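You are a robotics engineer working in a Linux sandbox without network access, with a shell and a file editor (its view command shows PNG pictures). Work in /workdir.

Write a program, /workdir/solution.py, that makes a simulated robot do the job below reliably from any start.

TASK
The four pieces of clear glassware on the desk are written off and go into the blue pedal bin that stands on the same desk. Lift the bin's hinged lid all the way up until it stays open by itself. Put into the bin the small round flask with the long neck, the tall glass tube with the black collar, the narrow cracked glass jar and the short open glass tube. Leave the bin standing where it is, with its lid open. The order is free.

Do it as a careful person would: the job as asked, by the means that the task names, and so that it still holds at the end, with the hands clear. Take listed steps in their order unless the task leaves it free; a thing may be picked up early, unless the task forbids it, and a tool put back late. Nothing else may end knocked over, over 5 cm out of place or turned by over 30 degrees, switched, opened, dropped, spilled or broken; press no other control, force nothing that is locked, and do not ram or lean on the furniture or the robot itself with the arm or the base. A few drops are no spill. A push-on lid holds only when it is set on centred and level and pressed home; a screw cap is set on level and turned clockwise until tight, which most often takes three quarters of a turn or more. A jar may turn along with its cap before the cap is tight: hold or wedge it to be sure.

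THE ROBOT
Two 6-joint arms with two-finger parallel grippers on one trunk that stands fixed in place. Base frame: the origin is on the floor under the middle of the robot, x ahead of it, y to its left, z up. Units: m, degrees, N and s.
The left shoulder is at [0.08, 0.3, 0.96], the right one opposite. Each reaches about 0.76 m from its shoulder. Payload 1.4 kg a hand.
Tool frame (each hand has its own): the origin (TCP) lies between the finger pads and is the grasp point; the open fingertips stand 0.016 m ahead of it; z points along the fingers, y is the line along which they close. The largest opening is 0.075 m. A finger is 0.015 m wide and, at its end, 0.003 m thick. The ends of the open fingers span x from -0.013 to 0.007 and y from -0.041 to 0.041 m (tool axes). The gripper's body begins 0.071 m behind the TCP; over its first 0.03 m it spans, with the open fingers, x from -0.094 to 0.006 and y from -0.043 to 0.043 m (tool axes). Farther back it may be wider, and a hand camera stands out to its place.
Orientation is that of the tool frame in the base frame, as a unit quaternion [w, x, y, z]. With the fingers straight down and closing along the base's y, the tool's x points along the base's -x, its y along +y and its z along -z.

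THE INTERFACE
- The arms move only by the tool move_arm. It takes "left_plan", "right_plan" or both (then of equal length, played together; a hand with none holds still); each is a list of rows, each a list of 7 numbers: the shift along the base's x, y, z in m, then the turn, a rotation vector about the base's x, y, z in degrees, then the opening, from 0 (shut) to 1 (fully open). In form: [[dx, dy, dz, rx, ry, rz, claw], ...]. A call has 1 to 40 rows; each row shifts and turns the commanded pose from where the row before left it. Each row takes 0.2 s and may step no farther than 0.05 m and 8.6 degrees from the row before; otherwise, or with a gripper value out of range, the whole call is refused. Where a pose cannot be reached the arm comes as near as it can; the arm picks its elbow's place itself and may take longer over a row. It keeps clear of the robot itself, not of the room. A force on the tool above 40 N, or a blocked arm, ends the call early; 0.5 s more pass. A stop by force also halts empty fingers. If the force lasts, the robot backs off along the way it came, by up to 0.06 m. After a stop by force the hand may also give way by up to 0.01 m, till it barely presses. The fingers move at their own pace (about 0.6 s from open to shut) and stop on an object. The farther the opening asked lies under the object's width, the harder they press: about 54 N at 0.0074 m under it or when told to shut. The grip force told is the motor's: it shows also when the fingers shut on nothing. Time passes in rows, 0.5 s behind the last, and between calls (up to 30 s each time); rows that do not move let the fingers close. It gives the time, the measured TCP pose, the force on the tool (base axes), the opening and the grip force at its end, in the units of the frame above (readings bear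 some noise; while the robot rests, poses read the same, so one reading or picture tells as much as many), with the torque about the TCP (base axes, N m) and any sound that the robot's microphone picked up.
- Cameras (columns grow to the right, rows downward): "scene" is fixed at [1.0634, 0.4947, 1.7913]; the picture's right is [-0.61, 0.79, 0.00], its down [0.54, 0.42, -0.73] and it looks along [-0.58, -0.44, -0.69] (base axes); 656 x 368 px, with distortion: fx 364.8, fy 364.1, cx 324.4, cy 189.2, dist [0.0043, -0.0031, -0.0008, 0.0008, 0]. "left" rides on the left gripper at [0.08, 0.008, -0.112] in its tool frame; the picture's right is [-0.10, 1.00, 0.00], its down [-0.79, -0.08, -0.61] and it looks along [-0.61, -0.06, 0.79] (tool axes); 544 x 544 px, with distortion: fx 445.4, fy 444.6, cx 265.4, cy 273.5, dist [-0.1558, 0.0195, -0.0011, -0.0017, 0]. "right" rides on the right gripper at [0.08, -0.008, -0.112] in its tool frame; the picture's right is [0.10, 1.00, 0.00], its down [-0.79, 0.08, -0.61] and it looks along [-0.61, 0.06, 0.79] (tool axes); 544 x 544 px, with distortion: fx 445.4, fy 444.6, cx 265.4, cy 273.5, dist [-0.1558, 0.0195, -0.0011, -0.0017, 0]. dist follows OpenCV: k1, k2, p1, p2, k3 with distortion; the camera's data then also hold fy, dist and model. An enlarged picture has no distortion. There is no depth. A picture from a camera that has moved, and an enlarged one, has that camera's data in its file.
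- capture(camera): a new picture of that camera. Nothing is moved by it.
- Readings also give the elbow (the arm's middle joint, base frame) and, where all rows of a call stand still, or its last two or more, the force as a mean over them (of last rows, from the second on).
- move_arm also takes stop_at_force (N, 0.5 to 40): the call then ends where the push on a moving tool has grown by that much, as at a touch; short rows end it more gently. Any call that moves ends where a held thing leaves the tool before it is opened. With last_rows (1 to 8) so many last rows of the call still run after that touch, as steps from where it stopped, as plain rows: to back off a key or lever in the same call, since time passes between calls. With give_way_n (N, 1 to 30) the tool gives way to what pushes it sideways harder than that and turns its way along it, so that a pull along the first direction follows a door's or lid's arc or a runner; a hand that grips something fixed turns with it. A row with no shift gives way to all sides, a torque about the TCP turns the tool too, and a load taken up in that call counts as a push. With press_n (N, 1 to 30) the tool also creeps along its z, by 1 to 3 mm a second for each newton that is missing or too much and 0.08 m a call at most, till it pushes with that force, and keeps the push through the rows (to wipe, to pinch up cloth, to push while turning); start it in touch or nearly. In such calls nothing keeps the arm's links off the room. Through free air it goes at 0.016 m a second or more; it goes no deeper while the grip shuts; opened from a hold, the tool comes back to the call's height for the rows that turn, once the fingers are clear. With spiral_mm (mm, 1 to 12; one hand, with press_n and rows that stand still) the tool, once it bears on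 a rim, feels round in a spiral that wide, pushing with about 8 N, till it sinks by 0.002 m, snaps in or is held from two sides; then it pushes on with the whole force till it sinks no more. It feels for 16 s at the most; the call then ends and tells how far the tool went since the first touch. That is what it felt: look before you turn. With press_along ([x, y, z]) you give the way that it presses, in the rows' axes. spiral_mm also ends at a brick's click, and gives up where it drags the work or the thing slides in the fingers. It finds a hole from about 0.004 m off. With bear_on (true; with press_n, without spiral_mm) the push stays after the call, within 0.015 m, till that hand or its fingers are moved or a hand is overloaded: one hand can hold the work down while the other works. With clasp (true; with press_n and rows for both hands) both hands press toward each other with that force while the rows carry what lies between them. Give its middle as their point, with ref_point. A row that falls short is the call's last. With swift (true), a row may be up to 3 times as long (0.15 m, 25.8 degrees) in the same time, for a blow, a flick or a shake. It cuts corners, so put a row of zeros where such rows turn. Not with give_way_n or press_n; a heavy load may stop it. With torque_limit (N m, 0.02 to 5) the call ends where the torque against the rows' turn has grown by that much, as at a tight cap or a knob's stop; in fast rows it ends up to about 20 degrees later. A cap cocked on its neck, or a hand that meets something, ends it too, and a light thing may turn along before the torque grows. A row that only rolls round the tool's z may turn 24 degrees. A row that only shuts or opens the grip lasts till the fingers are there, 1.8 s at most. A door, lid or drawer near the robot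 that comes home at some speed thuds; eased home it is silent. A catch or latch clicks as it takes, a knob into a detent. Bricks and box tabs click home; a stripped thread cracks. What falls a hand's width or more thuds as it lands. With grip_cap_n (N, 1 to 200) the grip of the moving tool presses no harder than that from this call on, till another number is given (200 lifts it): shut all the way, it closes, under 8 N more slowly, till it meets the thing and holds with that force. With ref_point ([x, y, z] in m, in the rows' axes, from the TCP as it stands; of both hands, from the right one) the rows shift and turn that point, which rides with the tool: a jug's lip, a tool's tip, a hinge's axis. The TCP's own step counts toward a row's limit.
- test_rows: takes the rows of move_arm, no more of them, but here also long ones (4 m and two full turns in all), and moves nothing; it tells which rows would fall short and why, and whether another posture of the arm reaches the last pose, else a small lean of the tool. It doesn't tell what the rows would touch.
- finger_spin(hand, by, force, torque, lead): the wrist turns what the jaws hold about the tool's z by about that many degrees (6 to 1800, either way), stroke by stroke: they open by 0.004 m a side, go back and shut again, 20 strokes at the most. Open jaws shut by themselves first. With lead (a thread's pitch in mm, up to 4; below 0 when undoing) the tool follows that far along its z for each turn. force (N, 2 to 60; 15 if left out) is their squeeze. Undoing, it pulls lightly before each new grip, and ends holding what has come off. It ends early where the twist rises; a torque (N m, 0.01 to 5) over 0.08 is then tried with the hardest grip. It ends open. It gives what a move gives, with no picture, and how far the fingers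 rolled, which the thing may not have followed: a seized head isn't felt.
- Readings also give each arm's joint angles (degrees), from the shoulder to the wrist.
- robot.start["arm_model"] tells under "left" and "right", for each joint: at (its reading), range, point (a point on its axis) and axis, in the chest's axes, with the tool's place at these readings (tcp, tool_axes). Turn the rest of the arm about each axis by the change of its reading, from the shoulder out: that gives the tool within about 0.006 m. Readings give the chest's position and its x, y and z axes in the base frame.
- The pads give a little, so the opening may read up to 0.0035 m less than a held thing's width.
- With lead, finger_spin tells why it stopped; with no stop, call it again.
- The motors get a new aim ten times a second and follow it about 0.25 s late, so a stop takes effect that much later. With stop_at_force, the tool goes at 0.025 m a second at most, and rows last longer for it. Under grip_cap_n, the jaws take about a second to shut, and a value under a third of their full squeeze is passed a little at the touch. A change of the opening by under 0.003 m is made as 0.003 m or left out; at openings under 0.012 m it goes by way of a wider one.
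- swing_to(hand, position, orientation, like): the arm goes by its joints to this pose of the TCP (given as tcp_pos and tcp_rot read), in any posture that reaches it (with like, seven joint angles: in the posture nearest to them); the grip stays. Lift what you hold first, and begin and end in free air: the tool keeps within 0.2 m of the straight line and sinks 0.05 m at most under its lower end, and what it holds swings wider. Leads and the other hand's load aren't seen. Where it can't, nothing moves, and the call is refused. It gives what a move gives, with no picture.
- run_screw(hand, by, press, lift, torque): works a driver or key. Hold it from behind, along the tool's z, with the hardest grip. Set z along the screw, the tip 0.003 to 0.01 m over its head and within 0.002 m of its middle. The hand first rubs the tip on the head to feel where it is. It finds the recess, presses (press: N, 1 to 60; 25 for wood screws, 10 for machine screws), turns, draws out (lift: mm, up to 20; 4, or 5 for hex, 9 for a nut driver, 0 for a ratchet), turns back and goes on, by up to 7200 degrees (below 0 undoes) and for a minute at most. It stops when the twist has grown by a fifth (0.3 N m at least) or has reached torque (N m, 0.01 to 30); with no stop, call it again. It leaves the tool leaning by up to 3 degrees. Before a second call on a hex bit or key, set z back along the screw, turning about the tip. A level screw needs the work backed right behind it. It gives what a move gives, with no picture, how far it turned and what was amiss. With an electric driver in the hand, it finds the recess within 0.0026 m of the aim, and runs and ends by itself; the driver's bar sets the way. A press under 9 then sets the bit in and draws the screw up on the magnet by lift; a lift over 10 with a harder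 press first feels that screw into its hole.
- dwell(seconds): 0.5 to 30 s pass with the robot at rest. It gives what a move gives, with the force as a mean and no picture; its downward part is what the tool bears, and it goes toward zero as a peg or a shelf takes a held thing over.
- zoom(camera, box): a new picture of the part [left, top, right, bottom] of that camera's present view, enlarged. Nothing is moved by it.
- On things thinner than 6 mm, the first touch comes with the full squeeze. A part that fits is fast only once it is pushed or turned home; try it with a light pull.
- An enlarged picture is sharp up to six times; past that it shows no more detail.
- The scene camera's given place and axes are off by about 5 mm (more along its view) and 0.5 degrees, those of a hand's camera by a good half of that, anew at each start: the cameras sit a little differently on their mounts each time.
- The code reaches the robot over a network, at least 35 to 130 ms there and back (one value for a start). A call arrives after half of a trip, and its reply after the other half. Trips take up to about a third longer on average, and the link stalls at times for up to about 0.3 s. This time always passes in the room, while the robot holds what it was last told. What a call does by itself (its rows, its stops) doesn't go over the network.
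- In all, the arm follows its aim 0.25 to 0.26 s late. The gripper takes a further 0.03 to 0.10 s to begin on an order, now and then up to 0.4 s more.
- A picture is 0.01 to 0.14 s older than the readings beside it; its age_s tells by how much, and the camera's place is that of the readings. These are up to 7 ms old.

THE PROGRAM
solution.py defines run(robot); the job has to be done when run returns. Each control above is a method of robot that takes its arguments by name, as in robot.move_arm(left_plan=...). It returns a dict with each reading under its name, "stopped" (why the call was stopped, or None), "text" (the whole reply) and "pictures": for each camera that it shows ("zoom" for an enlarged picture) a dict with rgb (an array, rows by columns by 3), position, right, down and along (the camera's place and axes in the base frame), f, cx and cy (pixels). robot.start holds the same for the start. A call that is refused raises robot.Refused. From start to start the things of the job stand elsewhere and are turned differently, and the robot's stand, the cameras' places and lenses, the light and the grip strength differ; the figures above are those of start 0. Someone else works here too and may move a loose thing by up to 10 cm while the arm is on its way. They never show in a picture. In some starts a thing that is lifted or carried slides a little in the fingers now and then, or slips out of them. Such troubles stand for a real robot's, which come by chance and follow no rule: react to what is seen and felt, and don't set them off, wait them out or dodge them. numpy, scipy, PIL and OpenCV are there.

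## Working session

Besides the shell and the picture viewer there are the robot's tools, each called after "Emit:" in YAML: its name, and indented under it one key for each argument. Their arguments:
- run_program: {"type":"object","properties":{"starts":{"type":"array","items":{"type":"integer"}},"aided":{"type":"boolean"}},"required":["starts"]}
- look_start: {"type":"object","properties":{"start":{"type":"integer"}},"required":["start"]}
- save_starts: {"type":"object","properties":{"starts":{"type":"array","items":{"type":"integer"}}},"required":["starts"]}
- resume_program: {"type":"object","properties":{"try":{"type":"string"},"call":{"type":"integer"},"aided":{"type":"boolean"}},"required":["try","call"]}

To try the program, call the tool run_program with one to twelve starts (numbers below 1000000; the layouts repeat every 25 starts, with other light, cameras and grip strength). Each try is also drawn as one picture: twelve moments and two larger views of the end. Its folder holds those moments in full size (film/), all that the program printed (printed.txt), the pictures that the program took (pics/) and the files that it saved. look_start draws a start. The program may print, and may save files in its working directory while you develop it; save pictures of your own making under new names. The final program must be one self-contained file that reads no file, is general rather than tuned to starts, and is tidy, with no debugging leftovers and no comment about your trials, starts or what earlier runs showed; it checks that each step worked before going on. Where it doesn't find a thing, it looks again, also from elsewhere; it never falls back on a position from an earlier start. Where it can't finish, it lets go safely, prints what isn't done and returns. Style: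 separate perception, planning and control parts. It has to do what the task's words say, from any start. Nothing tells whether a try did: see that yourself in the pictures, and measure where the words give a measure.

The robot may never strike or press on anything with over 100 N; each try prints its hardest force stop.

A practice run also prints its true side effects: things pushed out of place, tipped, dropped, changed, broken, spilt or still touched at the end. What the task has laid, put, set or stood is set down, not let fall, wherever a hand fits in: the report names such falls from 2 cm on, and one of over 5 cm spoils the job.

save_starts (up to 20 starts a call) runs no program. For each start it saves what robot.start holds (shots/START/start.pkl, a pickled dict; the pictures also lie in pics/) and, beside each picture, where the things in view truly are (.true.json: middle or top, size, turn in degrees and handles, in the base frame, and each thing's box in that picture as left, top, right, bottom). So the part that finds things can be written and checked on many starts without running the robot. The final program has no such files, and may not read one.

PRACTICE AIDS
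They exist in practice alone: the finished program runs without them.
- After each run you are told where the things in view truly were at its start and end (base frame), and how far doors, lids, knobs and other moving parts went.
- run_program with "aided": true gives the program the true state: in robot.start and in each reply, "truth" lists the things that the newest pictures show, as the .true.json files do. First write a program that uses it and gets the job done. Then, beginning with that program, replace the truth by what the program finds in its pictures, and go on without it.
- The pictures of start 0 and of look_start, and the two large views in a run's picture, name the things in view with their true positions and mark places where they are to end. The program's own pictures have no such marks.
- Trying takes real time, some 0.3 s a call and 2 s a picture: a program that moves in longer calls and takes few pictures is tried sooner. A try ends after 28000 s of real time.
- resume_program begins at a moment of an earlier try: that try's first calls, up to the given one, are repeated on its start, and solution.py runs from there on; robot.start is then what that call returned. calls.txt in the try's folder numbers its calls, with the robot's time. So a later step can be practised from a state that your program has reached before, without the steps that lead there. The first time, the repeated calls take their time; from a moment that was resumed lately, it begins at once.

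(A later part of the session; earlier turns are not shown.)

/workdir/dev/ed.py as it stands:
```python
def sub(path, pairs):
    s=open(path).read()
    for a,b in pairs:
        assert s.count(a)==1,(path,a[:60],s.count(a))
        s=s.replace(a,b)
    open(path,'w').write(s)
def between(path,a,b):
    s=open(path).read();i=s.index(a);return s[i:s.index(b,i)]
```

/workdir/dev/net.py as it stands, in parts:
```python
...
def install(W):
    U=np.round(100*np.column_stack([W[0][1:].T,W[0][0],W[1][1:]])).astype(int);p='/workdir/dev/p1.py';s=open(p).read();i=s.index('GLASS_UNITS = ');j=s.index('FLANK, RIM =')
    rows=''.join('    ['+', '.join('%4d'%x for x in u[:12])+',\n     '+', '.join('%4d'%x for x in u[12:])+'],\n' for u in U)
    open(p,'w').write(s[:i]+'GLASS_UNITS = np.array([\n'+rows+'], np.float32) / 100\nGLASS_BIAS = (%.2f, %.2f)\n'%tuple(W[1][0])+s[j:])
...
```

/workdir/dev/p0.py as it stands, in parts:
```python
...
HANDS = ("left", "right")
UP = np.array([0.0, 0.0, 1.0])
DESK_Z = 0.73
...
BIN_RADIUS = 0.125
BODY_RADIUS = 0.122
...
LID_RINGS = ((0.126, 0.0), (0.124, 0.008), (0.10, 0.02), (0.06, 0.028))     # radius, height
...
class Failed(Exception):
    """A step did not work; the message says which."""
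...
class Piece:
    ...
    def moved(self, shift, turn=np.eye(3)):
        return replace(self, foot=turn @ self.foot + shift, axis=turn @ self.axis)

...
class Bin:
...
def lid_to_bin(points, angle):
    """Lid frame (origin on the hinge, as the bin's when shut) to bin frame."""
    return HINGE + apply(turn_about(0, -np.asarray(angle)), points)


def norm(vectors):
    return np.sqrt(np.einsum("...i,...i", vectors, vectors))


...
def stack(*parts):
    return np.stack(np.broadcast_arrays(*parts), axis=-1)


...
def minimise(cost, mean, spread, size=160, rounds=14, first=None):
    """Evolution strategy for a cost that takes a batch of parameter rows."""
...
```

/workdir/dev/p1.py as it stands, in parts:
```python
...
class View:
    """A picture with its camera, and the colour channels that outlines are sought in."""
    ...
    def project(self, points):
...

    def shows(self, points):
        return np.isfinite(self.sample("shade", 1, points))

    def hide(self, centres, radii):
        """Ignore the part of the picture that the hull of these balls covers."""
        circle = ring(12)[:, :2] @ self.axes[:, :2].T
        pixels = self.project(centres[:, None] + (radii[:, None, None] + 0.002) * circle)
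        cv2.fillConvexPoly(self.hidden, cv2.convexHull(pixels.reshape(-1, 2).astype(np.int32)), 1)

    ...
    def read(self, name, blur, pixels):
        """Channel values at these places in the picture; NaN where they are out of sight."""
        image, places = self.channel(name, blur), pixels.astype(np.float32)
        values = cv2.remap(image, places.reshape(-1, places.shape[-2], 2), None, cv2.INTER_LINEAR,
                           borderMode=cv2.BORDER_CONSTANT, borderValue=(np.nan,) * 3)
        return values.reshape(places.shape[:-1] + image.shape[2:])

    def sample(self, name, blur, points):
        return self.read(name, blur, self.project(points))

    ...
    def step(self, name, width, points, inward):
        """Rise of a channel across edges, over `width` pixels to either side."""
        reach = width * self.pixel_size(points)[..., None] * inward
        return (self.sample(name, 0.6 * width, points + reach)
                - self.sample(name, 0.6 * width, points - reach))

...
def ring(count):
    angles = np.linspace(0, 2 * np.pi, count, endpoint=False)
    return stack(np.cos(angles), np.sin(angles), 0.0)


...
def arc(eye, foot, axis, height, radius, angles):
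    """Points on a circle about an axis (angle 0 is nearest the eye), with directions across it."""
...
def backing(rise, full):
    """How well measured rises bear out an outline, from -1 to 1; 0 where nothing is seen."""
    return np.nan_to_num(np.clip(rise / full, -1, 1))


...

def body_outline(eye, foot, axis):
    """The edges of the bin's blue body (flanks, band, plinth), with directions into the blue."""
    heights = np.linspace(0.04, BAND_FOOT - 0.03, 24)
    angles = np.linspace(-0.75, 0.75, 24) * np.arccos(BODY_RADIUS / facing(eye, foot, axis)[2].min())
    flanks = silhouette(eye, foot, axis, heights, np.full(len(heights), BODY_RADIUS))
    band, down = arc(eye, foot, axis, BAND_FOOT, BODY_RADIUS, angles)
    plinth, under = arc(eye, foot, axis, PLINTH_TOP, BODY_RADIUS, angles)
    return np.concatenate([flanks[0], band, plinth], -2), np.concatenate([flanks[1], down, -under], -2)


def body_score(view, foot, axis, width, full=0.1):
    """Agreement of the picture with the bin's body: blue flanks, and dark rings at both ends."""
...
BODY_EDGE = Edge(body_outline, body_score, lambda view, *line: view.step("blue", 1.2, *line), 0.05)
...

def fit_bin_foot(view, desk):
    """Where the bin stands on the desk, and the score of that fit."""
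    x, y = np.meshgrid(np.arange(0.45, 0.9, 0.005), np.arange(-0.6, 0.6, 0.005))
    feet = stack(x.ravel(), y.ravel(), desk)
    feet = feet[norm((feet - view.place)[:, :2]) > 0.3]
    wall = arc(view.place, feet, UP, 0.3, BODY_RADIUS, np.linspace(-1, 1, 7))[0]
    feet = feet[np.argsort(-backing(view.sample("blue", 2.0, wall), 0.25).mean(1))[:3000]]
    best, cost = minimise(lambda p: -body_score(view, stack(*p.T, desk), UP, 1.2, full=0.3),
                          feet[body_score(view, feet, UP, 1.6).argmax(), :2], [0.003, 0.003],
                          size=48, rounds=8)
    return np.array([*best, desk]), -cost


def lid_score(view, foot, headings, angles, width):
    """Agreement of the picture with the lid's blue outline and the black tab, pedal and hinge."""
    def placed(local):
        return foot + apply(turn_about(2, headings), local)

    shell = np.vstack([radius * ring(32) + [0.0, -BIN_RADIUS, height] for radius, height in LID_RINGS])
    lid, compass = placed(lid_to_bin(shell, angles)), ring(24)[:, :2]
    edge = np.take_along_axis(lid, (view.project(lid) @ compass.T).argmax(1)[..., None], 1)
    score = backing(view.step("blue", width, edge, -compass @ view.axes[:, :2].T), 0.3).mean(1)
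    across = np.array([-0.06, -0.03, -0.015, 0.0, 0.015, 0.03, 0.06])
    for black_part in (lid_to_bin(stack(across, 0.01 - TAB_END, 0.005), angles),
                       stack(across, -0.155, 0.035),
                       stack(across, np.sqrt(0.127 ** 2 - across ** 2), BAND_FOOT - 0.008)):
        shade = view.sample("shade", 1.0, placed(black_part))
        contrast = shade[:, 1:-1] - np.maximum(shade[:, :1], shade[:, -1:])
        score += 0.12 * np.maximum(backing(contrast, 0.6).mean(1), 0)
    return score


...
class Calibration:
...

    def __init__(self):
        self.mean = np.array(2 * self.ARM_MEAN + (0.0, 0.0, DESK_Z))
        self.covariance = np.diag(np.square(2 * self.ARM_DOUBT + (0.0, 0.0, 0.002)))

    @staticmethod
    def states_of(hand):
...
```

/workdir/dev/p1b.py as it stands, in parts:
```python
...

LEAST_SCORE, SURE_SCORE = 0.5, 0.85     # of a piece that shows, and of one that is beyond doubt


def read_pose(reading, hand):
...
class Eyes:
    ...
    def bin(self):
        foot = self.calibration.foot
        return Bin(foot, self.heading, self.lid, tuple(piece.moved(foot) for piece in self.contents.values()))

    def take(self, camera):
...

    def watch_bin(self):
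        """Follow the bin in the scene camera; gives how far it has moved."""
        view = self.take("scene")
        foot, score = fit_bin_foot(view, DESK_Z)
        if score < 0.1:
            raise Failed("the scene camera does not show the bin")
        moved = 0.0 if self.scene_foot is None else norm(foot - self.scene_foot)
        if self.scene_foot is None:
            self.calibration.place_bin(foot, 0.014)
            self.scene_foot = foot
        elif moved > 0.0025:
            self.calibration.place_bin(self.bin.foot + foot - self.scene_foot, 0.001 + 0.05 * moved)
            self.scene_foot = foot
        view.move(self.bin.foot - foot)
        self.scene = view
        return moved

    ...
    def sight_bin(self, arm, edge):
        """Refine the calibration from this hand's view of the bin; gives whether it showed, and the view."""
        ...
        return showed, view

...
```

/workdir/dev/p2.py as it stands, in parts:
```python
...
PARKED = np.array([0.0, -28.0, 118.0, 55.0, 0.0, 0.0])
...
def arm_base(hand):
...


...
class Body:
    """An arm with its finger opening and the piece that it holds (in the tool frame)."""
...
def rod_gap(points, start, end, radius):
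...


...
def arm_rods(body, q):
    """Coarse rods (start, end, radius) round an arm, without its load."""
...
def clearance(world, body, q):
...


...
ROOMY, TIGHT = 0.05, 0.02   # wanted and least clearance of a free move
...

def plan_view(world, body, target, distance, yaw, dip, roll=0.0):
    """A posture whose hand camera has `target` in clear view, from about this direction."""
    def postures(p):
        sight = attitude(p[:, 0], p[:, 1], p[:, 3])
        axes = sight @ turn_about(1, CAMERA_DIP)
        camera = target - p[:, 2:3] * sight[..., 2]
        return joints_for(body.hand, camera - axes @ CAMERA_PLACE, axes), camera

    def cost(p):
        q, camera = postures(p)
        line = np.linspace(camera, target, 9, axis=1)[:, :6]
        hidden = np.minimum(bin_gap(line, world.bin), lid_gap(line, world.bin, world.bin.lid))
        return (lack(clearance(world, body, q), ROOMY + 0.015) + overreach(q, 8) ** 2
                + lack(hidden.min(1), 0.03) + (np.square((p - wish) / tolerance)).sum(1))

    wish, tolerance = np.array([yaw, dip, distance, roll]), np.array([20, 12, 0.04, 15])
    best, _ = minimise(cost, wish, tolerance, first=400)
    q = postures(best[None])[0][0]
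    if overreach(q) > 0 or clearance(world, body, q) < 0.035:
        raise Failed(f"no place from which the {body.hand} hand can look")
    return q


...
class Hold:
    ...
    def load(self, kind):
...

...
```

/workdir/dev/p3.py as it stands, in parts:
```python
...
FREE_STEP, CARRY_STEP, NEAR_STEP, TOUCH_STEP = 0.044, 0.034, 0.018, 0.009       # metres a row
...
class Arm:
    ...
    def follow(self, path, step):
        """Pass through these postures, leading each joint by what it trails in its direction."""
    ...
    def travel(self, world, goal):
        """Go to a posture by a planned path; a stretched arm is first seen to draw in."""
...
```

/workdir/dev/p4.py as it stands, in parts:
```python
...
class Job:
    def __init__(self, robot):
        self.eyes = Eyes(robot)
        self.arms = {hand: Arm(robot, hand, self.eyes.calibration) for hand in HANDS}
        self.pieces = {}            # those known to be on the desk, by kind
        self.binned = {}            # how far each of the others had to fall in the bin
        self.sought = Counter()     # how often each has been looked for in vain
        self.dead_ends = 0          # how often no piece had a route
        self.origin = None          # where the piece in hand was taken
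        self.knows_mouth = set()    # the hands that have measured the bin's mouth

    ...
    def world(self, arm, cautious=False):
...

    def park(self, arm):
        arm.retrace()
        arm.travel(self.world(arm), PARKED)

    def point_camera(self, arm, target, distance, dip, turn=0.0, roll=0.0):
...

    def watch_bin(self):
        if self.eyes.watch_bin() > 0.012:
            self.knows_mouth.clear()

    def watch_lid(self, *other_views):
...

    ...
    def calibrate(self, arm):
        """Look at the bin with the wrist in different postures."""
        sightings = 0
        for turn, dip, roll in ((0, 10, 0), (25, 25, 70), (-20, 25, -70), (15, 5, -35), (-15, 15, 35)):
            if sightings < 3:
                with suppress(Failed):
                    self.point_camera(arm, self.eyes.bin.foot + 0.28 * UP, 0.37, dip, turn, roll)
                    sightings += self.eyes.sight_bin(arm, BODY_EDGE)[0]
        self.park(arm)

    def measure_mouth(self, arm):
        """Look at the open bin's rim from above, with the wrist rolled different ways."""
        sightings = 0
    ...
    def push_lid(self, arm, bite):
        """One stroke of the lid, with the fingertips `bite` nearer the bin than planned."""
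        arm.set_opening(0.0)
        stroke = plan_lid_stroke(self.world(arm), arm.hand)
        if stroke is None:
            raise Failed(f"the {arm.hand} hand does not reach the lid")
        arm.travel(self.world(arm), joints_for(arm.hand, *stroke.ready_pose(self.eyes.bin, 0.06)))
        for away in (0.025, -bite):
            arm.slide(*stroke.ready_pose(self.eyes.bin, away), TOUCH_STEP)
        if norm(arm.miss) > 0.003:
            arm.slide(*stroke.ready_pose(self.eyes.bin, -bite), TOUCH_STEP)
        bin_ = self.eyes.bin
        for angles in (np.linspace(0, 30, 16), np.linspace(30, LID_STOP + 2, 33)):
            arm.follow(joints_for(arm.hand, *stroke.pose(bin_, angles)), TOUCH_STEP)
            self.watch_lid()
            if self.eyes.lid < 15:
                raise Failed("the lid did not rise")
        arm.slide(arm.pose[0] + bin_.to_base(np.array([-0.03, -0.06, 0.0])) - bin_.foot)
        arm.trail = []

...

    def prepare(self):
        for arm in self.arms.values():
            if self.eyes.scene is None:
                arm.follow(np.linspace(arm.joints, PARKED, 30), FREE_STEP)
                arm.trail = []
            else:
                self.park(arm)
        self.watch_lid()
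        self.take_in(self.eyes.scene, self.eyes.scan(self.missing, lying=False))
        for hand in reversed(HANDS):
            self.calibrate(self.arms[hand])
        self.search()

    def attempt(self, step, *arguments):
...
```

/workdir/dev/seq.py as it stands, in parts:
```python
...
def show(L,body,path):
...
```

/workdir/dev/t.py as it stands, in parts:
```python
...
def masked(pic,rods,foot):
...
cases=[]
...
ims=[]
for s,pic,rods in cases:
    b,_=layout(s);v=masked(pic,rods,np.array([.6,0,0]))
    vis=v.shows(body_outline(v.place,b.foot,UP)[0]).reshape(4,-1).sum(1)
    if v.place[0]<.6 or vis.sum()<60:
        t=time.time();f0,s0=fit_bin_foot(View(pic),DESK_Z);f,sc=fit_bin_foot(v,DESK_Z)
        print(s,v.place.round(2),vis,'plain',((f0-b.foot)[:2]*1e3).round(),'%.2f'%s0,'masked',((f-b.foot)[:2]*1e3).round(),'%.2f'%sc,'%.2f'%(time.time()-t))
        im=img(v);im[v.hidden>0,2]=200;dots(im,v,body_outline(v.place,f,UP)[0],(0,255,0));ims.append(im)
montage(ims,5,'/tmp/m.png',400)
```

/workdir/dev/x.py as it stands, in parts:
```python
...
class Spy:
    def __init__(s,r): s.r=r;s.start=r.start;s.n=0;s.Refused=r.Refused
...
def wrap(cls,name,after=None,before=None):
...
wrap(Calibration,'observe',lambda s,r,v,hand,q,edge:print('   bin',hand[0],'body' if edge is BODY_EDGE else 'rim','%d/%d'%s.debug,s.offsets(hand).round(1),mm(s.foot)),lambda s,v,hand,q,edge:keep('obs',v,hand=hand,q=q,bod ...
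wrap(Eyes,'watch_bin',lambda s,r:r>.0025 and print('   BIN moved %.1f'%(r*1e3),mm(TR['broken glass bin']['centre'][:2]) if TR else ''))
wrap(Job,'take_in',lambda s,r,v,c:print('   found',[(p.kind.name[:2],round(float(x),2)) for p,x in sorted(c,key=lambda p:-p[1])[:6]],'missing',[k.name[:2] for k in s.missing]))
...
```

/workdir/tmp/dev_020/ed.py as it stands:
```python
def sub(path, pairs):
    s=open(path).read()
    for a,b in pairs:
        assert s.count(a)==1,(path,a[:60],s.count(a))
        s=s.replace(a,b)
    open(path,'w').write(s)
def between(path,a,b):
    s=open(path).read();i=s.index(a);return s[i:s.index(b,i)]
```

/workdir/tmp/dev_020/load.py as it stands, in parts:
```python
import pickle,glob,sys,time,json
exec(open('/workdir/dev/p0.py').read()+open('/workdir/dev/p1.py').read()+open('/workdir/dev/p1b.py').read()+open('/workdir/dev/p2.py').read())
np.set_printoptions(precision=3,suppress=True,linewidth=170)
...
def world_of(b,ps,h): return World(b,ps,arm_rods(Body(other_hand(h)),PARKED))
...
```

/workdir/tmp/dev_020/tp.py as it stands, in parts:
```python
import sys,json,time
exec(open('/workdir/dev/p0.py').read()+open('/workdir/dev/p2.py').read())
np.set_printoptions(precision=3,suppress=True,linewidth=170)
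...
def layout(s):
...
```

View /tmp/m.png

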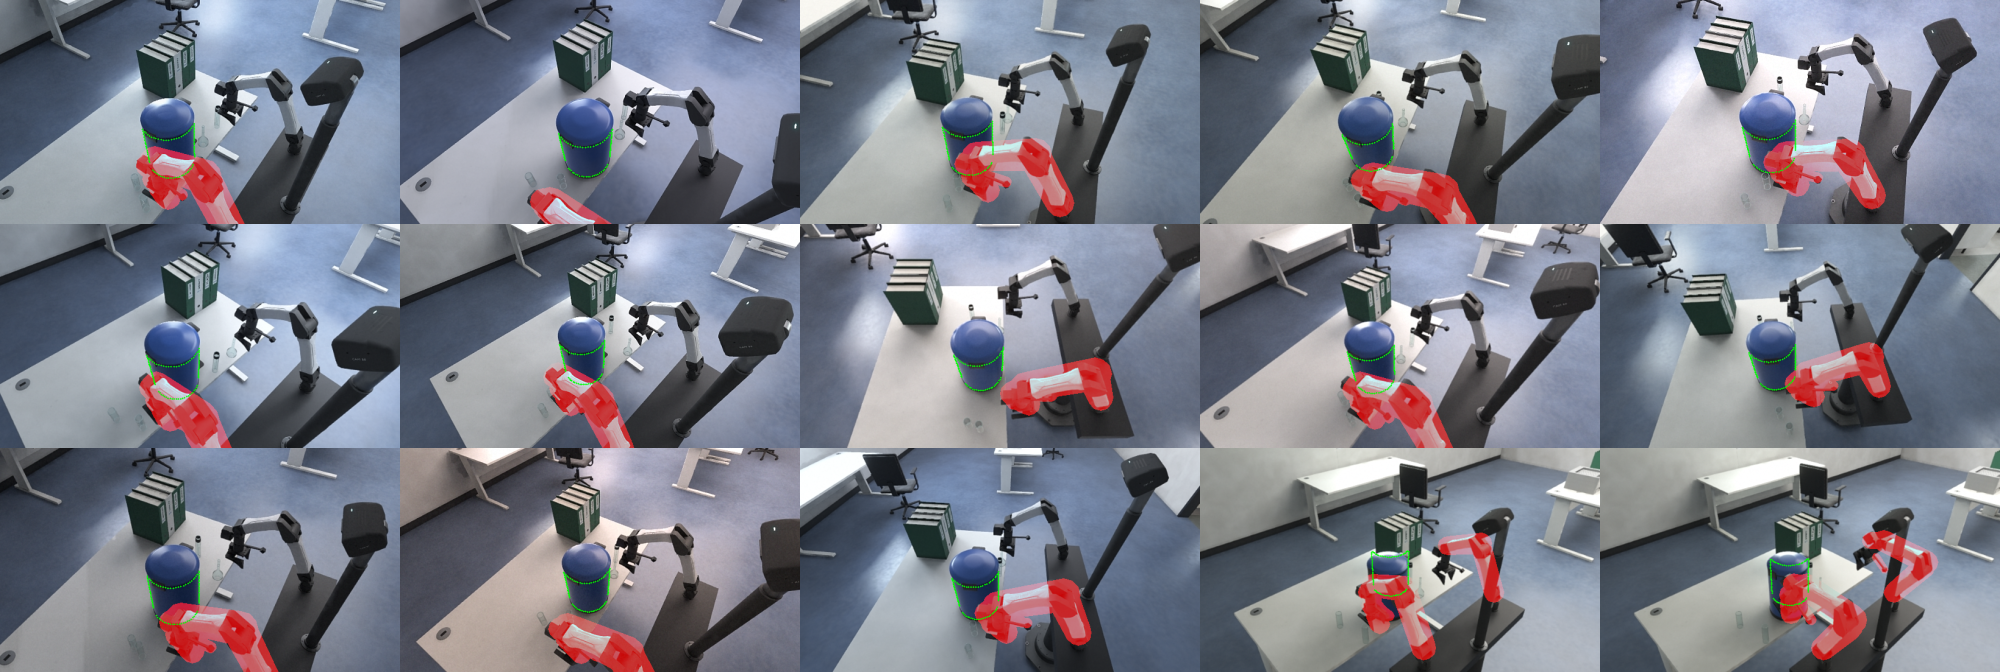

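```bash
cd /workdir; cat runs/04[0-4]_start*/printed.txt | grep -E "^   bin" | awk '{split($4,a,"/"); r=int(10*a[1]/(a[2]+0.001)); c[$3" "r]++} END{for(k in c)print k,c[k]}' | sort; for f in runs/04[0-4]_start*/printed.txt; do echo -n "$f "; grep -E "^   bin . body" $f | awk '{printf "%s%s ",$2,$4}'; echo; done | cut -c6-150
cat > dev/e.py <<'E'
from ed import *
sub('dev/p1.py',[(between('dev/p1.py','def fit_bin_foot','def lid_score'),'''def fit_bin_foot(view, shut):
    """Where the bin stands on the desk, and the score of that fit; a `shut` lid counts as a part of it."""
    def score(feet, width, full):
        lid = lid_outline_score(view, feet[:, None] + lid_to_bin(LID_SHELL, 0.0), width, full) if shut else 0.0
        return body_score(view, feet, UP, width, full) + 0.5 * lid

    x, y = np.meshgrid(np.arange(0.45, 0.9, 0.005), np.arange(-0.6, 0.6, 0.005))
    feet = stack(x.ravel(), y.ravel(), DESK_Z)
    feet = feet[norm((feet - view.place)[:, :2]) > 0.3]
    wall = view.sample("blue", 2.0, arc(view.place, feet, UP, 0.3, BODY_RADIUS, np.linspace(-1, 1, 7))[0])
    feet = feet[np.argsort(-(backing(wall, 0.25) + 0.7 * np.isnan(wall)).mean(1) * view.frames(feet + 0.3 * UP))[:4000]]
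    best, cost = minimise(lambda p: -score(stack(*p.T, DESK_Z), 1.2, 0.3),
                          feet[score(feet, 1.6, 0.1).argmax(), :2], [0.003, 0.003], size=48, rounds=8)
    return np.array([*best, DESK_Z]), -cost


def lid_outline_score(view, shells, width, full):
    """Agreement of the picture with the blue outline of lids, each given by points on its shell."""
    compass = ring(24)[:, :2]
    edge = np.take_along_axis(shells, (view.project(shells) @ compass.T).argmax(1)[..., None], 1)
    return backing(view.step("blue", width, edge, -compass @ view.axes[:, :2].T), full).mean(1)


'''),
(between('dev/p1.py','    shell = np.vstack([radius * ring(32)','    across = np.array([-0.06'),'''    score = lid_outline_score(view, placed(lid_to_bin(LID_SHELL, angles)), width, 0.3)
'''),
('''def body_outline(eye''','''LID_SHELL = np.vstack([radius * ring(32) + [0.0, -BIN_RADIUS, height] for radius, height in LID_RINGS])


def body_outline(eye'''),
('''    def shows(self, points):
''','''    def frames(self, points):
        pixels = self.project(points)
        return ((pixels > 0) & (pixels < self.rgb.shape[1::-1])).all(-1)

    def shows(self, points):
''')])
E
PYTHONPATH=dev python3 dev/e.py
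sed -i 's/fit_bin_foot(View(pic),DESK_Z)/fit_bin_foot(v,False)/; s/fit_bin_foot(v,DESK_Z)/fit_bin_foot(v,True)/; s/if v.place\[0\]<.6 or vis.sum()<60:/if 1:/' dev/t.py; OPENBLAS_NUM_THREADS=1 python3 dev/t.py | tr -s ' ' | cut -c1-110
```

```text
body 0 5
body 1 2
body 3 1
body 4 2
body 6 2
body 7 13
body 8 28
body 9 82
rim 2 2
rim 3 6
rim 4 5
rim 5 11
rim 6 5
rim 7 25
rim 8 30
rim 9 64
040_start26/printed.txt r48/48 r43/46 r45/48 l46/50 l45/47 l39/47 
040_start30/printed.txt r48/48 r46/49 r46/52 l44/50 l45/46 l36/47 
040_start34/printed.txt r48/51 r46/49 r46/50 l43/44 l45/46 l39/48 
040_start35/printed.txt r43/46 r42/44 r44/48 l44/50 l45/48 l37/46 
040_start36/printed.txt r47/49 r43/46 r44/51 l43/49 l44/45 l19/46 
040_start44/printed.txt r47/52 r46/48 r47/52 l42/47 l45/46 l30/46 
041_start29/printed.txt r47/49 r45/50 r46/50 l42/49 l44/46 l37/46 
041_start32/printed.txt r45/45 r42/44 r45/48 l44/47 l46/48 l37/46 
042_start27/printed.txt r47/47 r45/47 r45/49 l33/46 l37/46 l22/47 
042_start55/printed.txt r48/48 r47/49 r45/51 l39/45 l43/45 l34/44 
043_start200/printed.txt r48/48 r43/47 r44/51 l46/46 l45/46 l39/48 
043_start206/printed.txt r40/44 r46/47 r43/54 l36/42 l44/46 l32/45 
043_start212/printed.txt r35/45 r42/43 r42/47 l44/49 l44/46 l34/46 
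043_start213/printed.txt r45/46 r43/47 r45/48 l42/47 l44/46 l37/46 
043_start214/printed.txt r49/49 r43/45 r48/52 l44/48 l44/47 l36/48 
043_start217/printed.txt r49/50 r43/46 r46/50 l43/47 l43/46 l38/46 
044_start207/printed.txt r42/49 r43/44 r46/50 l43/46 l45/49 l36/45 
044_start210/printed.txt r37/48 r43/44 r45/51 l45/48 l44/46 l36/46 
044_start215/printed.txt r47/47 r44/47 r45/47 l42/45 l45/45 l36/46 
044_start218/printed.txt r48/50 r44/48 r45/49 l45/48 l44/46 l34/45 
044_start220/printed.txt r6/46 r2/49 r8/70 r2/48 r2/46 l26/41 l1/52 l0/49 l24/64 
044_start242/printed.txt r50/50 r45/47 r46/52 l43/47 l45/45 l37/46 
0 [1.06 0.49 1.79] [24 24 24 24] plain [2. 1.] 0.40 masked [1. 0.] 0.56 0.85
1 [ 1.36 -0.42 2. ] [24 24 24 24] plain [-2. 2.] 0.49 masked [-2. 2.] 0.71 0.65
2 [ 1.25 -0.26 1.78] [24 24 24 24] plain [-9. 3.] 0.46 masked [-10. 3.] 0.66 0.62
3 [ 1.24 -0.09 1.79] [24 24 24 24] plain [-17. 11.] 0.46 masked [-18. 11.] 0.65 0.66
4 [-0.07 0.72 2.05] [14 24 24 0] plain [-8. 9.] 0.21 masked [-6. 7.] 0.38 0.77
5 [0.94 0.41 1.9 ] [24 24 24 24] plain [2. 1.] 0.28 masked [ 1. -1.] 0.44 0.61
6 [1.23 0.33 2.15] [24 24 24 24] plain [3. 7.] 0.31 masked [1. 6.] 0.46 0.61
7 [1.23 0.21 1.73] [24 24 24 10] plain [6. 1.] 0.31 masked [5. 1.] 0.43 0.77
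8 [ 1.22 -0.77 2.04] [24 24 24 24] plain [ 6. -1.] 0.50 masked [ 5. -1.] 0.71 0.60
9 [ 1.01 -0.21 1.9 ] [24 24 24 24] plain [6. 6.] 0.42 masked [4. 6.] 0.61 0.72
10 [1.42 0.34 1.99] [24 24 24 24] plain [ -1. -19.] 0.39 masked [ -3. -20.] 0.57 0.70
11 [1.15 0.4 1.64] [24 24 24 24] plain [-1. -7.] 0.31 masked [-2. -8.] 0.40 0.54
12 [0.68 0.63 1.89] [24 24 24 24] plain [-2. -0.] 0.23 masked [-2. -3.] 0.39 0.53
13 [1.4 0.45 2.03] [24 24 24 24] plain [ 8. -6.] 0.39 masked [ 6. -7.] 0.56 0.66
14 [1.15 0. 1.78] [24 24 24 19] plain [11. 10.] 0.47 masked [ 9. 10.] 0.63 0.53
15 [1.12 0.22 1.85] [24 24 24 16] plain [3. 9.] 0.34 masked [1. 8.] 0.50 0.64
16 [0.18 0.39 1.92] [24 24 24 24] plain [-1. -1.] 0.26 masked [ 0. -3.] 0.50 0.55
17 [1.62 0.53 2.31] [24 24 24 24] plain [-7. 5.] 0.29 masked [-10. 3.] 0.41 0.80
18 [0.15 0.92 2.03] [24 13 24 4] plain [-2. 4.] 0.25 masked [-3. 4.] 0.43 0.71
19 [ 1.49 -0.28 2. ] [24 24 24 24] plain [-7. -7.] 0.47 masked [-8. -6.] 0.67 0.73
20 [1.03 0.1 1.93] [24 24 24 24] plain [-4. 1.] 0.26 masked [-6. 0.] 0.43 0.74
21 [0.26 0.52 1.89] [24 24 24 7] plain [ 8. -1.] 0.30 masked [10. -8.] 0.52 0.55
22 [1.29 0.26 2.07] [24 24 24 24] plain [13. 1.] 0.37 masked [11. 0.] 0.55 0.64
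23 [0.25 0.86 2.16] [24 15 24 9] plain [-0. -4.] 0.29 masked [ 1. -5.] 0.51 0.71
24 [1.03 0.54 2.17] [24 24 24 24] plain [7. 2.] 0.23 masked [5. 2.] 0.37 0.64
25 [1.02 0.41 1.87] [24 24 24 24] plain [-9. 4.] 0.33 masked [-10. 2.] 0.49 0.64
26 [0.03 0.48 1.92] [12 24 24 5] plain [8. 4.] 0.25 masked [9. 1.] 0.44 0.80
27 [ 1.22 -0.42 1.76] [24 24 24 24] plain [-0. 3.] 0.49 masked [-2. 3.] 0.71 0.65
28 [1.33 0.28 2.15] [24 24 24 24] plain [18. 10.] 0.36 masked [17. 9.] 0.51 0.66
29 [ 1.17 -0.17 1.74] [24 24 24 2] plain [5. 0.] 0.41 masked [3. 1.] 0.61 0.81
30 [1.07 0.39 1.82] [24 24 24 24] plain [ 1. -3.] 0.32 masked [-1. -6.] 0.45 0.64
31 [1.44 0.24 1.98] [24 24 24 24] plain [-5. 0.] 0.43 masked [-7. -1.] 0.60 0.71
32 [0.02 0.5 1.88] [16 24 24 6] plain [-13. -6.] 0.28 masked [-12. -7.] 0.48 0.77
33 [ 1.12 -0.29 1.87] [24 24 24 24] plain [-2. 2.] 0.43 masked [-3. 2.] 0.60 0.74
34 [1.37 0.25 2.13] [24 24 24 24] plain [-1. 1.] 0.44 masked [-2. 1.] 0.63 0.78
35 [1.15 0.12 1.82] [24 24 24 24] plain [-6. -4.] 0.34 masked [-11. -5.] 0.51 0.91
36 [1.02 0.59 2.12] [24 24 24 24] plain [-2. -4.] 0.33 masked [-3. -7.] 0.50 0.71
37 [1.22 0.66 2.06] [24 24 24 24] plain [-4. 1.] 0.30 masked [-5. -1.] 0.45 0.90
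38 [0.55 0.6 1.92] [24 24 24 24] plain [1. 8.] 0.26 masked [1. 4.] 0.46 0.70
39 [1.27 0.05 2.14] [24 24 24 24] plain [21. 4.] 0.46 masked [20. 4.] 0.62 0.59
500 [0.93 0.47 1.9 ] [24 24 24 24] plain [12. -2.] 0.21 masked [10. -4.] 0.38 0.55
501 [1.19 0.16 1.81] [24 24 24 24] plain [4. 2.] 0.44 masked [2. 1.] 0.63 0.69
502 [ 1.12 -0.19 1.91] [24 24 24 24] plain [ 3. -0.] 0.44 masked [ 1. -2.] 0.58 0.56
503 [1.48 0.22 2.02] [24 24 24 24] plain [-10. 3.] 0.37 masked [-12. 2.] 0.54 0.55
504 [0.11 0.55 1.8 ] [15 24 24 0] plain [12. -2.] 0.20 masked [ 19. -12.] 0.40 0.56
505 [1.19 0.14 1.79] [24 24 24 24] plain [-12. 7.] 0.30 masked [-14. 6.] 0.45 0.67
506 [ 1.29 -0.52 1.95] [24 24 24 24] plain [-8. 9.] 0.49 masked [-9. 9.] 0.71 0.55
507 [0.51 0.69 1.88] [24 20 24 15] plain [ 9. 13.] 0.26 masked [ 9. 11.] 0.44 0.54
508 [ 1.15 -0.1 1.86] [24 24 24 24] plain [-12. 6.] 0.38 masked [-14. 5.] 0.57 0.54
509 [1.31 0.45 2.13] [24 24 24 24] plain [-4. 7.] 0.40 masked [-5. 6.] 0.56 0.76
510 [1.3 0.25 1.6 ] [24 24 24 24] plain [-5. 7.] 0.32 masked [-6. 6.] 0.48 0.56
511 [1.67 0.73 2.08] [24 24 24 24] plain [-15. 5.] 0.28 masked [-16. 3.] 0.42 0.55
512 [0.93 0.7 2.2 ] [24 24 24 24] plain [11. 11.] 0.26 masked [9. 7.] 0.43 0.66
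513 [0.1 0.8 2.12] [24 24 24 3] plain [-7. 6.] 0.22 masked [-5. 5.] 0.43 0.55
514 [ 1.15 -0.13 1.76] [24 24 24 2] plain [12. 3.] 0.37 masked [10. 3.] 0.55 0.55
515 [0.94 0.4 1.91] [24 24 24 24] plain [7. 5.] 0.27 masked [6. 3.] 0.44 0.54
516 [0.2 0.48 1.87] [24 24 24 24] plain [-3. 10.] 0.27 masked [-2. 7.] 0.46 0.64
517 [1.21 0.41 2.16] [24 24 24 24] plain [-11. 5.] 0.29 masked [-13. 2.] 0.47 0.55
518 [0.4 0.71 1.8 ] [24 16 24 9] plain [-5. 4.] 0.24 masked [-3. 3.] 0.43 0.55
220 [-0.55 1.06 2.08] [ 3 5 11 2] plain [ 157. -144.] 0.12 masked [ 3. 13.] 0.23 0.77
220 [-0.55 1.06 2.08] [24 3 14 6] plain [ 4. 13.] 0.17 masked [ 3. 12.] 0.30 0.56
```

```bash
cd /workdir; cat > dev/e.py <<'E'
from ed import *
sub('dev/p1.py',[(between('dev/p1.py','def fit_bin_foot','def lid_outline_score'),'''def bin_places(view):
    """The places on the desk at which the bin's wall would show blue, or be hidden."""
    x, y = np.meshgrid(np.arange(0.45, 0.9, 0.005), np.arange(-0.6, 0.6, 0.005))
    feet = stack(x.ravel(), y.ravel(), DESK_Z)
    feet = feet[(norm((feet - view.place)[:, :2]) > 0.3) & view.frames(feet + 0.3 * UP)]
    wall = view.sample("blue", 2.0, arc(view.place, feet, UP, 0.3, BODY_RADIUS, np.linspace(-1, 1, 7))[0])
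    return feet[np.argsort(-(backing(wall, 0.25) + 0.7 * np.isnan(wall)).mean(1))[:4000]]


def fit_bin_foot(view, last):
    """Where the bin stands on the desk; None if it does not show.

    It keeps its `last` place unless the picture speaks against that. Without one, its lid is shut.
    """
    def score(places):
        return body_score(view, stack(*places.T[:2], DESK_Z), UP, 1.2, full=0.3)

    if last is not None and view.shows(body_outline(view.place, last, UP)[0]).mean() < 0.5:
        return last
    feet = bin_places(view)
    hints = (0.5 * lid_outline_score(view, feet[:, None] + lid_to_bin(LID_SHELL, 0.0), 1.6, 0.1)
             if last is None else 0.1 * (norm(feet - last) < 0.01))
    best, cost = minimise(lambda p: -score(p), feet[(body_score(view, feet, UP, 1.6) + hints).argmax(), :2],
                          [0.003, 0.003], size=48, rounds=8)
    if -cost < 0.1:
        return None
    return last if last is not None and score(last[None])[0] > -0.9 * cost else np.array([*best, DESK_Z])


'''),
('''    def __init__(self):
        self.mean = np.array(2''','''    def __init__(self):
        self.reset()

    def reset(self):
        self.mean = np.array(2'''),
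])
sub('dev/p1b.py',[(between('dev/p1b.py','    def watch_bin','        moved = 0.0'),'''    def forget_bin(self):
        self.scene_foot = None
        self.calibration.reset()

    def watch_bin(self, rods):
        """Follow the bin in the scene camera, past these rods round the arms; gives how far it has moved."""
        view = self.take("scene")
        depth = norm(((WORK_MIDDLE if self.scene_foot is None else self.scene_foot) - view.place)[:2])
        for *ends, radius in rods:
            if norm((ends - view.place)[:, :2]).min() < depth:
                view.hide(np.array(ends), np.full(2, radius))
        foot = fit_bin_foot(view, self.scene_foot)
        if foot is None:
            raise Failed("the scene camera does not show the bin")
'''),
('''of one that is beyond doubt
''','''of one that is beyond doubt
WORK_MIDDLE = np.array([0.6, 0.0, DESK_Z])      # of the part of the desk that the arms reach
''')])
sub('dev/p2.py',[('''def plan_view(''','''def plan_parking(world, hand, eye):
    """The parked posture, swung outwards where it would hide the bin from this eye."""
    body, sights = Body(hand), np.linspace(body_outline(eye, world.bin.foot, UP)[0], eye, 40)

    def cost(q):
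        gaps = np.minimum.reduce([rod_gap(sights, *rod) for rod in arm_rods(body, q)])
        return (gaps.min(0) < 0).mean() + 0.003 * abs(q[0]) + (clearance(world, body, q) < ROOMY)

    swings = np.sign(arm_base(hand)[1]) * np.arange(0, 76, 15)
    return min((np.array([swing, *PARKED[1:]]) for swing in swings), key=cost)


def plan_view(''')])
sub('dev/p4.py',[
('''        arm.travel(self.world(arm), PARKED)
''','''        arm.travel(self.world(arm), self.parking[arm.hand])
'''),
('''        self.pieces = {}            # those''','''        self.parking = dict.fromkeys(HANDS, PARKED)
        self.pieces = {}            # those'''),
('''        if self.eyes.watch_bin() > 0.012:
''','''        rods = [rod for arm in self.arms.values() for rod in arm_rods(arm.body, arm.joints)]
        if self.eyes.watch_bin(rods) > 0.012:
'''),
('''                    sightings += self.eyes.sight_bin(arm, BODY_EDGE)[0]
        self.park(arm)
''','''                    sightings += self.eyes.sight_bin(arm, BODY_EDGE)[0]
        self.park(arm)
        if sightings < 3:
            raise Failed(f"the {arm.hand} camera does not show the bin where it should stand")
'''),
(between('dev/p4.py','    def prepare(self):','        self.watch_lid()\n        self.take_in'),'''    def prepare(self):
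        """Park the arms where they do not hide the bin, find everything, and measure the arms' errors."""
        for arm in self.arms.values():
            if self.eyes.scene is None:
                arm.follow(np.linspace(arm.joints, PARKED, 30), FREE_STEP)
                arm.trail = []
        self.watch_bin()
        for hand, arm in self.arms.items():
            self.parking[hand] = plan_parking(self.world(arm), hand, self.eyes.scene.place)
            self.park(arm)
        self.eyes.forget_bin()
        self.pieces.clear()
'''),
])
sub('dev/x.py',[("wrap(Eyes,'watch_bin',lambda s,r:","wrap(Eyes,'watch_bin',lambda s,r,rods:")])
E
PYTHONPATH=dev python3 dev/e.py
python3 - <<'E'
s=open('/workdir/dev/t.py').read()
s=s[:s.index('ims=[]')]+'''
errs=[]
for s,pic,rods in cases:
    b,ps=layout(s);v=masked(pic,rods,np.array([.6,0,0]))
    f=fit_bin_foot(v,None);errs.append(norm(f-b.foot))
    tr=[norm(fit_bin_foot(v,f+d)-f)*1e3 for d in (np.zeros(3),[.004,0,0],[0,.008,0],[.05,.05,0])] if v.place[0]<.6 else 0
    sw=[plan_parking(world_of(Bin(f),ps,h),h,v.place)[0] for h in HANDS]
    if any(sw) or tr: print(s,v.place.round(2),((f-b.foot)[:2]*1e3).round(),np.round(tr),np.array(sw))
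print(max(errs))
v=View(cases[-1][1]);b,_=layout(220);sights=np.linspace(body_outline(v.place,b.foot,UP)[0],v.place,40)
print([(sw,(np.minimum.reduce([rod_gap(sights,*r) for r in arm_rods(Body('left'),PARKED+[sw,0,0,0,0,0])]).min(0)<0).mean().round(2)) for sw in range(-45,86,15)])
'''
open('/workdir/dev/t.py','w').write(s)
E
OPENBLAS_NUM_THREADS=1 python3 dev/t.py | sed 's/np.float64//g'; head -c 1500 dev/y.py; echo; head -c 1500 dev/z.py; echo; head -c 1200 dev/x2.py
```

```text
4 [-0.07  0.72  2.05] [-8.  9.] [0. 0. 0. 0.] [30. -0.]
16 [0.18 0.39 1.92] [-1. -1.] [0. 0. 0. 0.] [ 0. -0.]
18 [0.15 0.92 2.03] [-2.  4.] [0. 0. 0. 0.] [ 0. -0.]
21 [0.26 0.52 1.89] [ 8. -2.] [0. 0. 0. 0.] [ 0. -0.]
23 [0.25 0.86 2.16] [-0. -4.] [0. 0. 0. 0.] [ 0. -0.]
26 [0.03 0.48 1.92] [8. 3.] [0. 0. 0. 0.] [15. -0.]
32 [0.02 0.5  1.88] [ -6. -15.] [ 0.  0. 12. 12.] [15. -0.]
38 [0.55 0.6  1.92] [1. 8.] [0. 0. 0. 0.] [ 0. -0.]
504 [0.11 0.55 1.8 ] [12. -2.] [0. 0. 0. 0.] [15. -0.]
507 [0.51 0.69 1.88] [ 9. 13.] [0. 0. 0. 0.] [ 0. -0.]
513 [0.1  0.8  2.12] [-7.  6.] [0. 0. 0. 0.] [ 0. -0.]
516 [0.2  0.48 1.87] [-3. 10.] [0. 0. 0. 0.] [ 0. -0.]
518 [0.4  0.71 1.8 ] [-5.  5.] [0. 0. 0. 0.] [ 0. -0.]
220 [-0.55  1.06  2.08] [ 1. 18.] [ 0.  4.  8. 71.] [15. -0.]
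220 [-0.55  1.06  2.08] [ 4. 13.] [0. 0. 0. 0.] [15. -0.]
0.021657597522446875
[(-45, (0.0)), (-30, (0.27)), (-15, (0.4)), (0, (0.42)), (15, (0.35)), (30, (0.41)), (45, (0.35)), (60, (0.33)), (75, (0.25))]

import pickle
_run=run
def run(robot):
    if not robot.start.get('truth'): return _run(robot)
    job=Job(robot);e=job.eyes;OUT=[]
    def shot(arm,other,tag):
        v=e.raw_view(arm);v.move(*reading_error(arm.hand,arm.read_joints,e.calibration.offsets(arm.hand),e.calibration.slack(arm.hand)))
        OUT.append(dict(tag=tag,view={**v.__dict__,'channels':{}},q=other.joints,hand=other.hand,opening=other.opening))
    try:
        for arm in job.arms.values(): arm.follow(np.linspace(arm.joints,PARKED,30),FREE_STEP);arm.trail=[]
        job.watch_lid()
        for h in HANDS[::-1]: job.calibrate(job.arms[h])
        L,R=job.arms['left'],job.arms['right']
        for q,what in POSES:
            with suppress(Failed):
                job.park(R);L.travel(job.world(L),np.array(q,float));fr=link_frames('left',L.joints)
                target=fr[3][0]+fr[3][1]@[.07,0,-.118] if what=='cam' else fr[2][0]
                for dip,turn in ((0,25),(30,20)) if what=='cam' else ((0,20),):
                    with suppress(Failed): job.point_camera(R,target,.2 if what=='cam' else .28,dip,turn);shot(R,L,what)
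    finally: pickle.dump(OUT,open('log.pkl','wb'));print(len(OUT))
POSES=[((-30,0,75,70,0,0),"cam"),((-30,0,75,70,0,-90),"cam"),((-30,0,75,70,0,-45),"cam"),((-30,-15,85,20,0,-90),"cam"),((-30,-15,85,20,-60,0),"cam"),((-30,-15,85,20,60,0),"cam"),((-35,0,80,42,-25,-35),"arm"),((-20,15,40,42,25,35),"arm"),((-20,15,40,42,-25,-35),"arm")]


LONGEST_FALL=.052
def _hf(piece,f=holds_for):
    return f(piece)
def _set_in(self,arm,attempt,f=Job.set_in):
    kind=arm.load.kind
    if not self.binned and attempt==0:
        for att in (0,1):
            arm.travel(self.world(arm),plan_descent(self.eyes.bin,arm.body,att)[1][0]);self.check_load(arm)
            landing,path=plan_descent(self.eyes.bin,arm.body,att);b=landing.bin
            arm.travel(self.world(arm),path[0]);arm.follow(path[1:25],NEAR_STEP);arm.follow(path[25:40],TOUCH_STEP)
            for k,stage in enumerate([path[40:43],path[43:]]+[path[-1:]+s*SINK for s in np.arange(.003,.025,.003)]):
                arm.follow(stage,TOUCH_STEP);arm.robot.capture(camera=arm.hand);g=funnel_gaps(b,arm.body,arm.joints);i=np.argsort(g)[:4]
                print('   PROBE',att,k,'h %.1f'%(landing.fall(arm.body,arm.joints)*1e3),'miss',mm(arm.miss),i,(g[i]*1e3).round(1),'err',mm(arm.load.moved(*arm.pose).middle-true_mid(kind)),'bin',mm(TR['broken glass bin']['centre'][:2]),'lag',(arm.goal-arm.joints).round(1),arm.reading[arm.hand+'_force'])
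                if arm.miss[2]>.011: break
            arm.retrace()
    return f(self,arm,attempt)
Job.set_in=_set_in


import pickle
def run(robot):
    cal=Calibration();arm=Arm(robot,'left',cal);D=[]
    def log(tag): D.append((tag,joints_for('left',*arm.command),arm.read_joints,arm.reading['left_force']))
    def go(q,n=2):
        p,a=tool_pose('left',q);d=np.hstack([p-arm.command[0],Rotation.from_matrix(a@arm.command[1].T).as_rotvec(degrees=True)]);arm.command=p,a;arm.send(np.tile(d/n,(n,1)))
    arm.follow(np.linspace(arm.joints,PARKED,30),FREE_STEP)
    rng=np.random.default_rng(1)
    for k,q0 in enumerate(np.array([[10,-10,100,40,0,0],[15,25,45,50,20,-50],[15,20,35,75,-10,-100]],float)):
        arm.follow(np.linspace(arm.joints,q0,30),FREE_STEP);log((k,'go'));s=np.array([1,1,-1,1,1,1.])
        for o in list(np.arange(.5,3.1,.5))+list(np.arange(2.5,-3.1,-.5))+list(np.arange(-2.5,.1,.5)): go(q0+o*s);log((k,'tri'))
        arm.send(np.zeros((10,6)));log((k,'wait'))
        for i in range(14): go(q0+rng.normal(0,1.8,6),5);log((k,'rnd'))
    arm.follow(np.linspace(arm.joints,PARKED,30),FREE_STEP)
    pickle.dump(D,open('fr.pkl','wb'))
```

```bash
cd /workdir; cat > dev/e.py <<'E'
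from ed import *
sub('dev/p2.py',[(between('dev/p2.py','def plan_parking','def plan_view('),'''def plan_parking(world, hand, eye):
    """The parked posture, swung aside (rather outwards) where it would hide the bin from this eye."""
    body, sights = Body(hand), np.linspace(body_outline(eye, world.bin.foot, UP)[0], eye, 40)

    def posture(swing):
        return np.array([np.sign(arm_base(hand)[1]) * swing, *PARKED[1:]])

    def cost(swing):
        gaps = np.minimum.reduce([rod_gap(sights, *rod) for rod in arm_rods(body, posture(swing))])
        cramped = clearance(world, body, posture(swing)) < ROOMY
        return (gaps.min(0) < 0).mean() + max(0.003 * swing, -0.005 * swing) + cramped

    return posture(min(range(-45, 61, 15), key=cost))


''')])
E
PYTHONPATH=dev python3 dev/e.py; OPENBLAS_NUM_THREADS=1 python3 dev/t.py | sed 's/np.float64//g' | tail -8; sed -n '222,262p' runs/044_start210/calls.txt | cut -c1-70 | paste - - ; sed -n '238,250p' runs/044_start242/calls.txt | cut -c1-70 | paste - -;  grep -A22 "ROUTE short" runs/044_start210/printed.txt | cut -c1-170; python3 -c "
import json;print(json.load(open('shots/10/pics/000_scene.true.json'))['things'][:3])" | cut -c1-900
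```

```text
507 [0.51 0.69 1.88] [ 9. 13.] [0. 0. 0. 0.] [ 0. -0.]
513 [0.1  0.8  2.12] [-7.  6.] [0. 0. 0. 0.] [ 0. -0.]
516 [0.2  0.48 1.87] [-3. 10.] [0. 0. 0. 0.] [ 0. -0.]
518 [0.4  0.71 1.8 ] [-5.  5.] [0. 0. 0. 0.] [ 0. -0.]
220 [-0.55  1.06  2.08] [ 1. 18.] [ 0.  4.  8. 71.] [-45.  -0.]
220 [-0.55  1.06  2.08] [ 4. 13.] [0. 0. 0. 0.] [-45.  -0.]
0.021657597522446875
[(-45, (0.0)), (-30, (0.27)), (-15, (0.4)), (0, (0.42)), (15, (0.35)), (30, (0.41)), (45, (0.35)), (60, (0.33)), (75, (0.25))]
222 507.1 s move_arm	223 507.2 s capture
224 519.2 s move_arm	225 522.8 s move_arm
226 522.9 s capture	227 525.7 s move_arm
228 525.7 s capture	229 527.3 s move_arm
230 527.4 s capture	231 529.2 s move_arm
232 529.2 s capture	233 532.9 s move_arm
234 534.6 s move_arm	235 534.7 s capture
236 544.3 s move_arm	237 544.3 s capture
238 544.6 s capture	239 547.6 s move_arm
240 549.2 s move_arm	241 550.5 s move_arm
242 552.2 s move_arm	243 554.0 s move_arm
244 555.5 s move_arm	245 557.3 s move_arm
246 559.0 s move_arm	247 560.6 s move_arm
248 562.2 s move_arm	249 563.9 s move_arm
250 565.3 s move_arm	251 566.4 s move_arm
252 567.6 s move_arm	253 569.4 s move_arm
254 570.8 s move_arm	255 572.1 s move_arm
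256 573.8 s move_arm	257 575.4 s move_arm
258 576.5 s move_arm	259 577.7 s move_arm
260 579.0 s move_arm	261 587.6 s move_arm
262 591.0 s move_arm	
238 556.9 s move_arm	239 558.5 s move_arm
240 560.2 s move_arm	241 561.8 s move_arm
242 563.4 s move_arm	243 565.0 s move_arm
244 566.8 s move_arm	245 568.7 s move_arm
246 570.5 s move_arm	247 572.2 s move_arm
248 574.0 s move_arm	249 575.4 s move_arm
250 576.6 s move_arm	
ROUTE short tube left 61.0 0.032 None call 223 T 507
   fit#61 short sc 1.21 moved [-2, -2, 0] tilt 0.1 err 
   fit#62 short sc 1.12 moved [-2, -3, -2] tilt 0.3 err 
      slide err [1, -1, 1]
   fit#63 short sc 0.98 moved [0, 0, 1] tilt 0.2 err 
      slide err [1, 1, 1]
   fit#64 short sc 1.02 moved [1, 3, 0] tilt 0.2 err 
   shut 0.0347 30.1
      slide err [1, 1, -4]
   fit#65 short sc 0.97 moved [-2, 0, 0] tilt 0.7 err 
   load open 34.7 over 31 slant 60
   fit#66 short sc 0.96 moved [0, 1, -1] tilt 0.9 err 
   load open 34.7 over 31 slant 60
   LOW short h 161 plan 160 miss [6, -3, 6] gap [52 53 54] [-16, -5, 6] site [37, -62] q [-23.  63.  24.  33.  17.  11.] F [-1.4, 0.6, 0.7] err  tilt 2 call 252
   LOW centred [-1.5  1.1  6.3] call 258
   heard thud call 259
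   bin l rim 28/31 [0.6 0.3 0.  0.7 2.  6.8] [639, 54, 731]
   peek#68 [('fl', [26, -55, 2], 0, ''), ('ta', [52, 42, 5], 0, ''), ('cr', [53, 44, 171], 0, ''), ('sh', [-31, -41, 19], 89, '')]
   watch lid 94 head -1
The flask is in the bin, let go from 26 mm.
The tall tube with the collar is in the bin, let go from 32 mm.
The cracked jar is in the bin, let go from 6 mm.
The short tube is in the bin, let go from 6 mm. It has tipped over.
[{'name': 'broken glass bin lid', 'centre': [0.64, 0.049, 1.093], 'handles': [[0.64, -0.087, 1.081]], 'moves': 'turns', 'axis': [-1.0, 0.0, 0.0], 'pivot': [0.64, 0.175, 1.079], 'now': -0.0, 'shut_open': [0.0, 94.0], 'box': [269, 191, 375, 265]}, {'name': 'cracked jar', 'centre': [0.556, 0.319, 0.792], 'size': [0.036, 0.036, 0.125], 'yaw': -75.0, 'tilt': 0, 'foot_top_z': [0.73, 0.855], 'box': [412, 279, 430, 314]}, {'name': 'broken glass bin', 'centre': [0.64, 0.05, 0.902], 'size': [0.25, 0.25, 0.345], 'yaw': 0.0, 'tilt': 0, 'foot_top_z': [0.73, 1.075], 'box': [278, 227, 376, 341]}]
```

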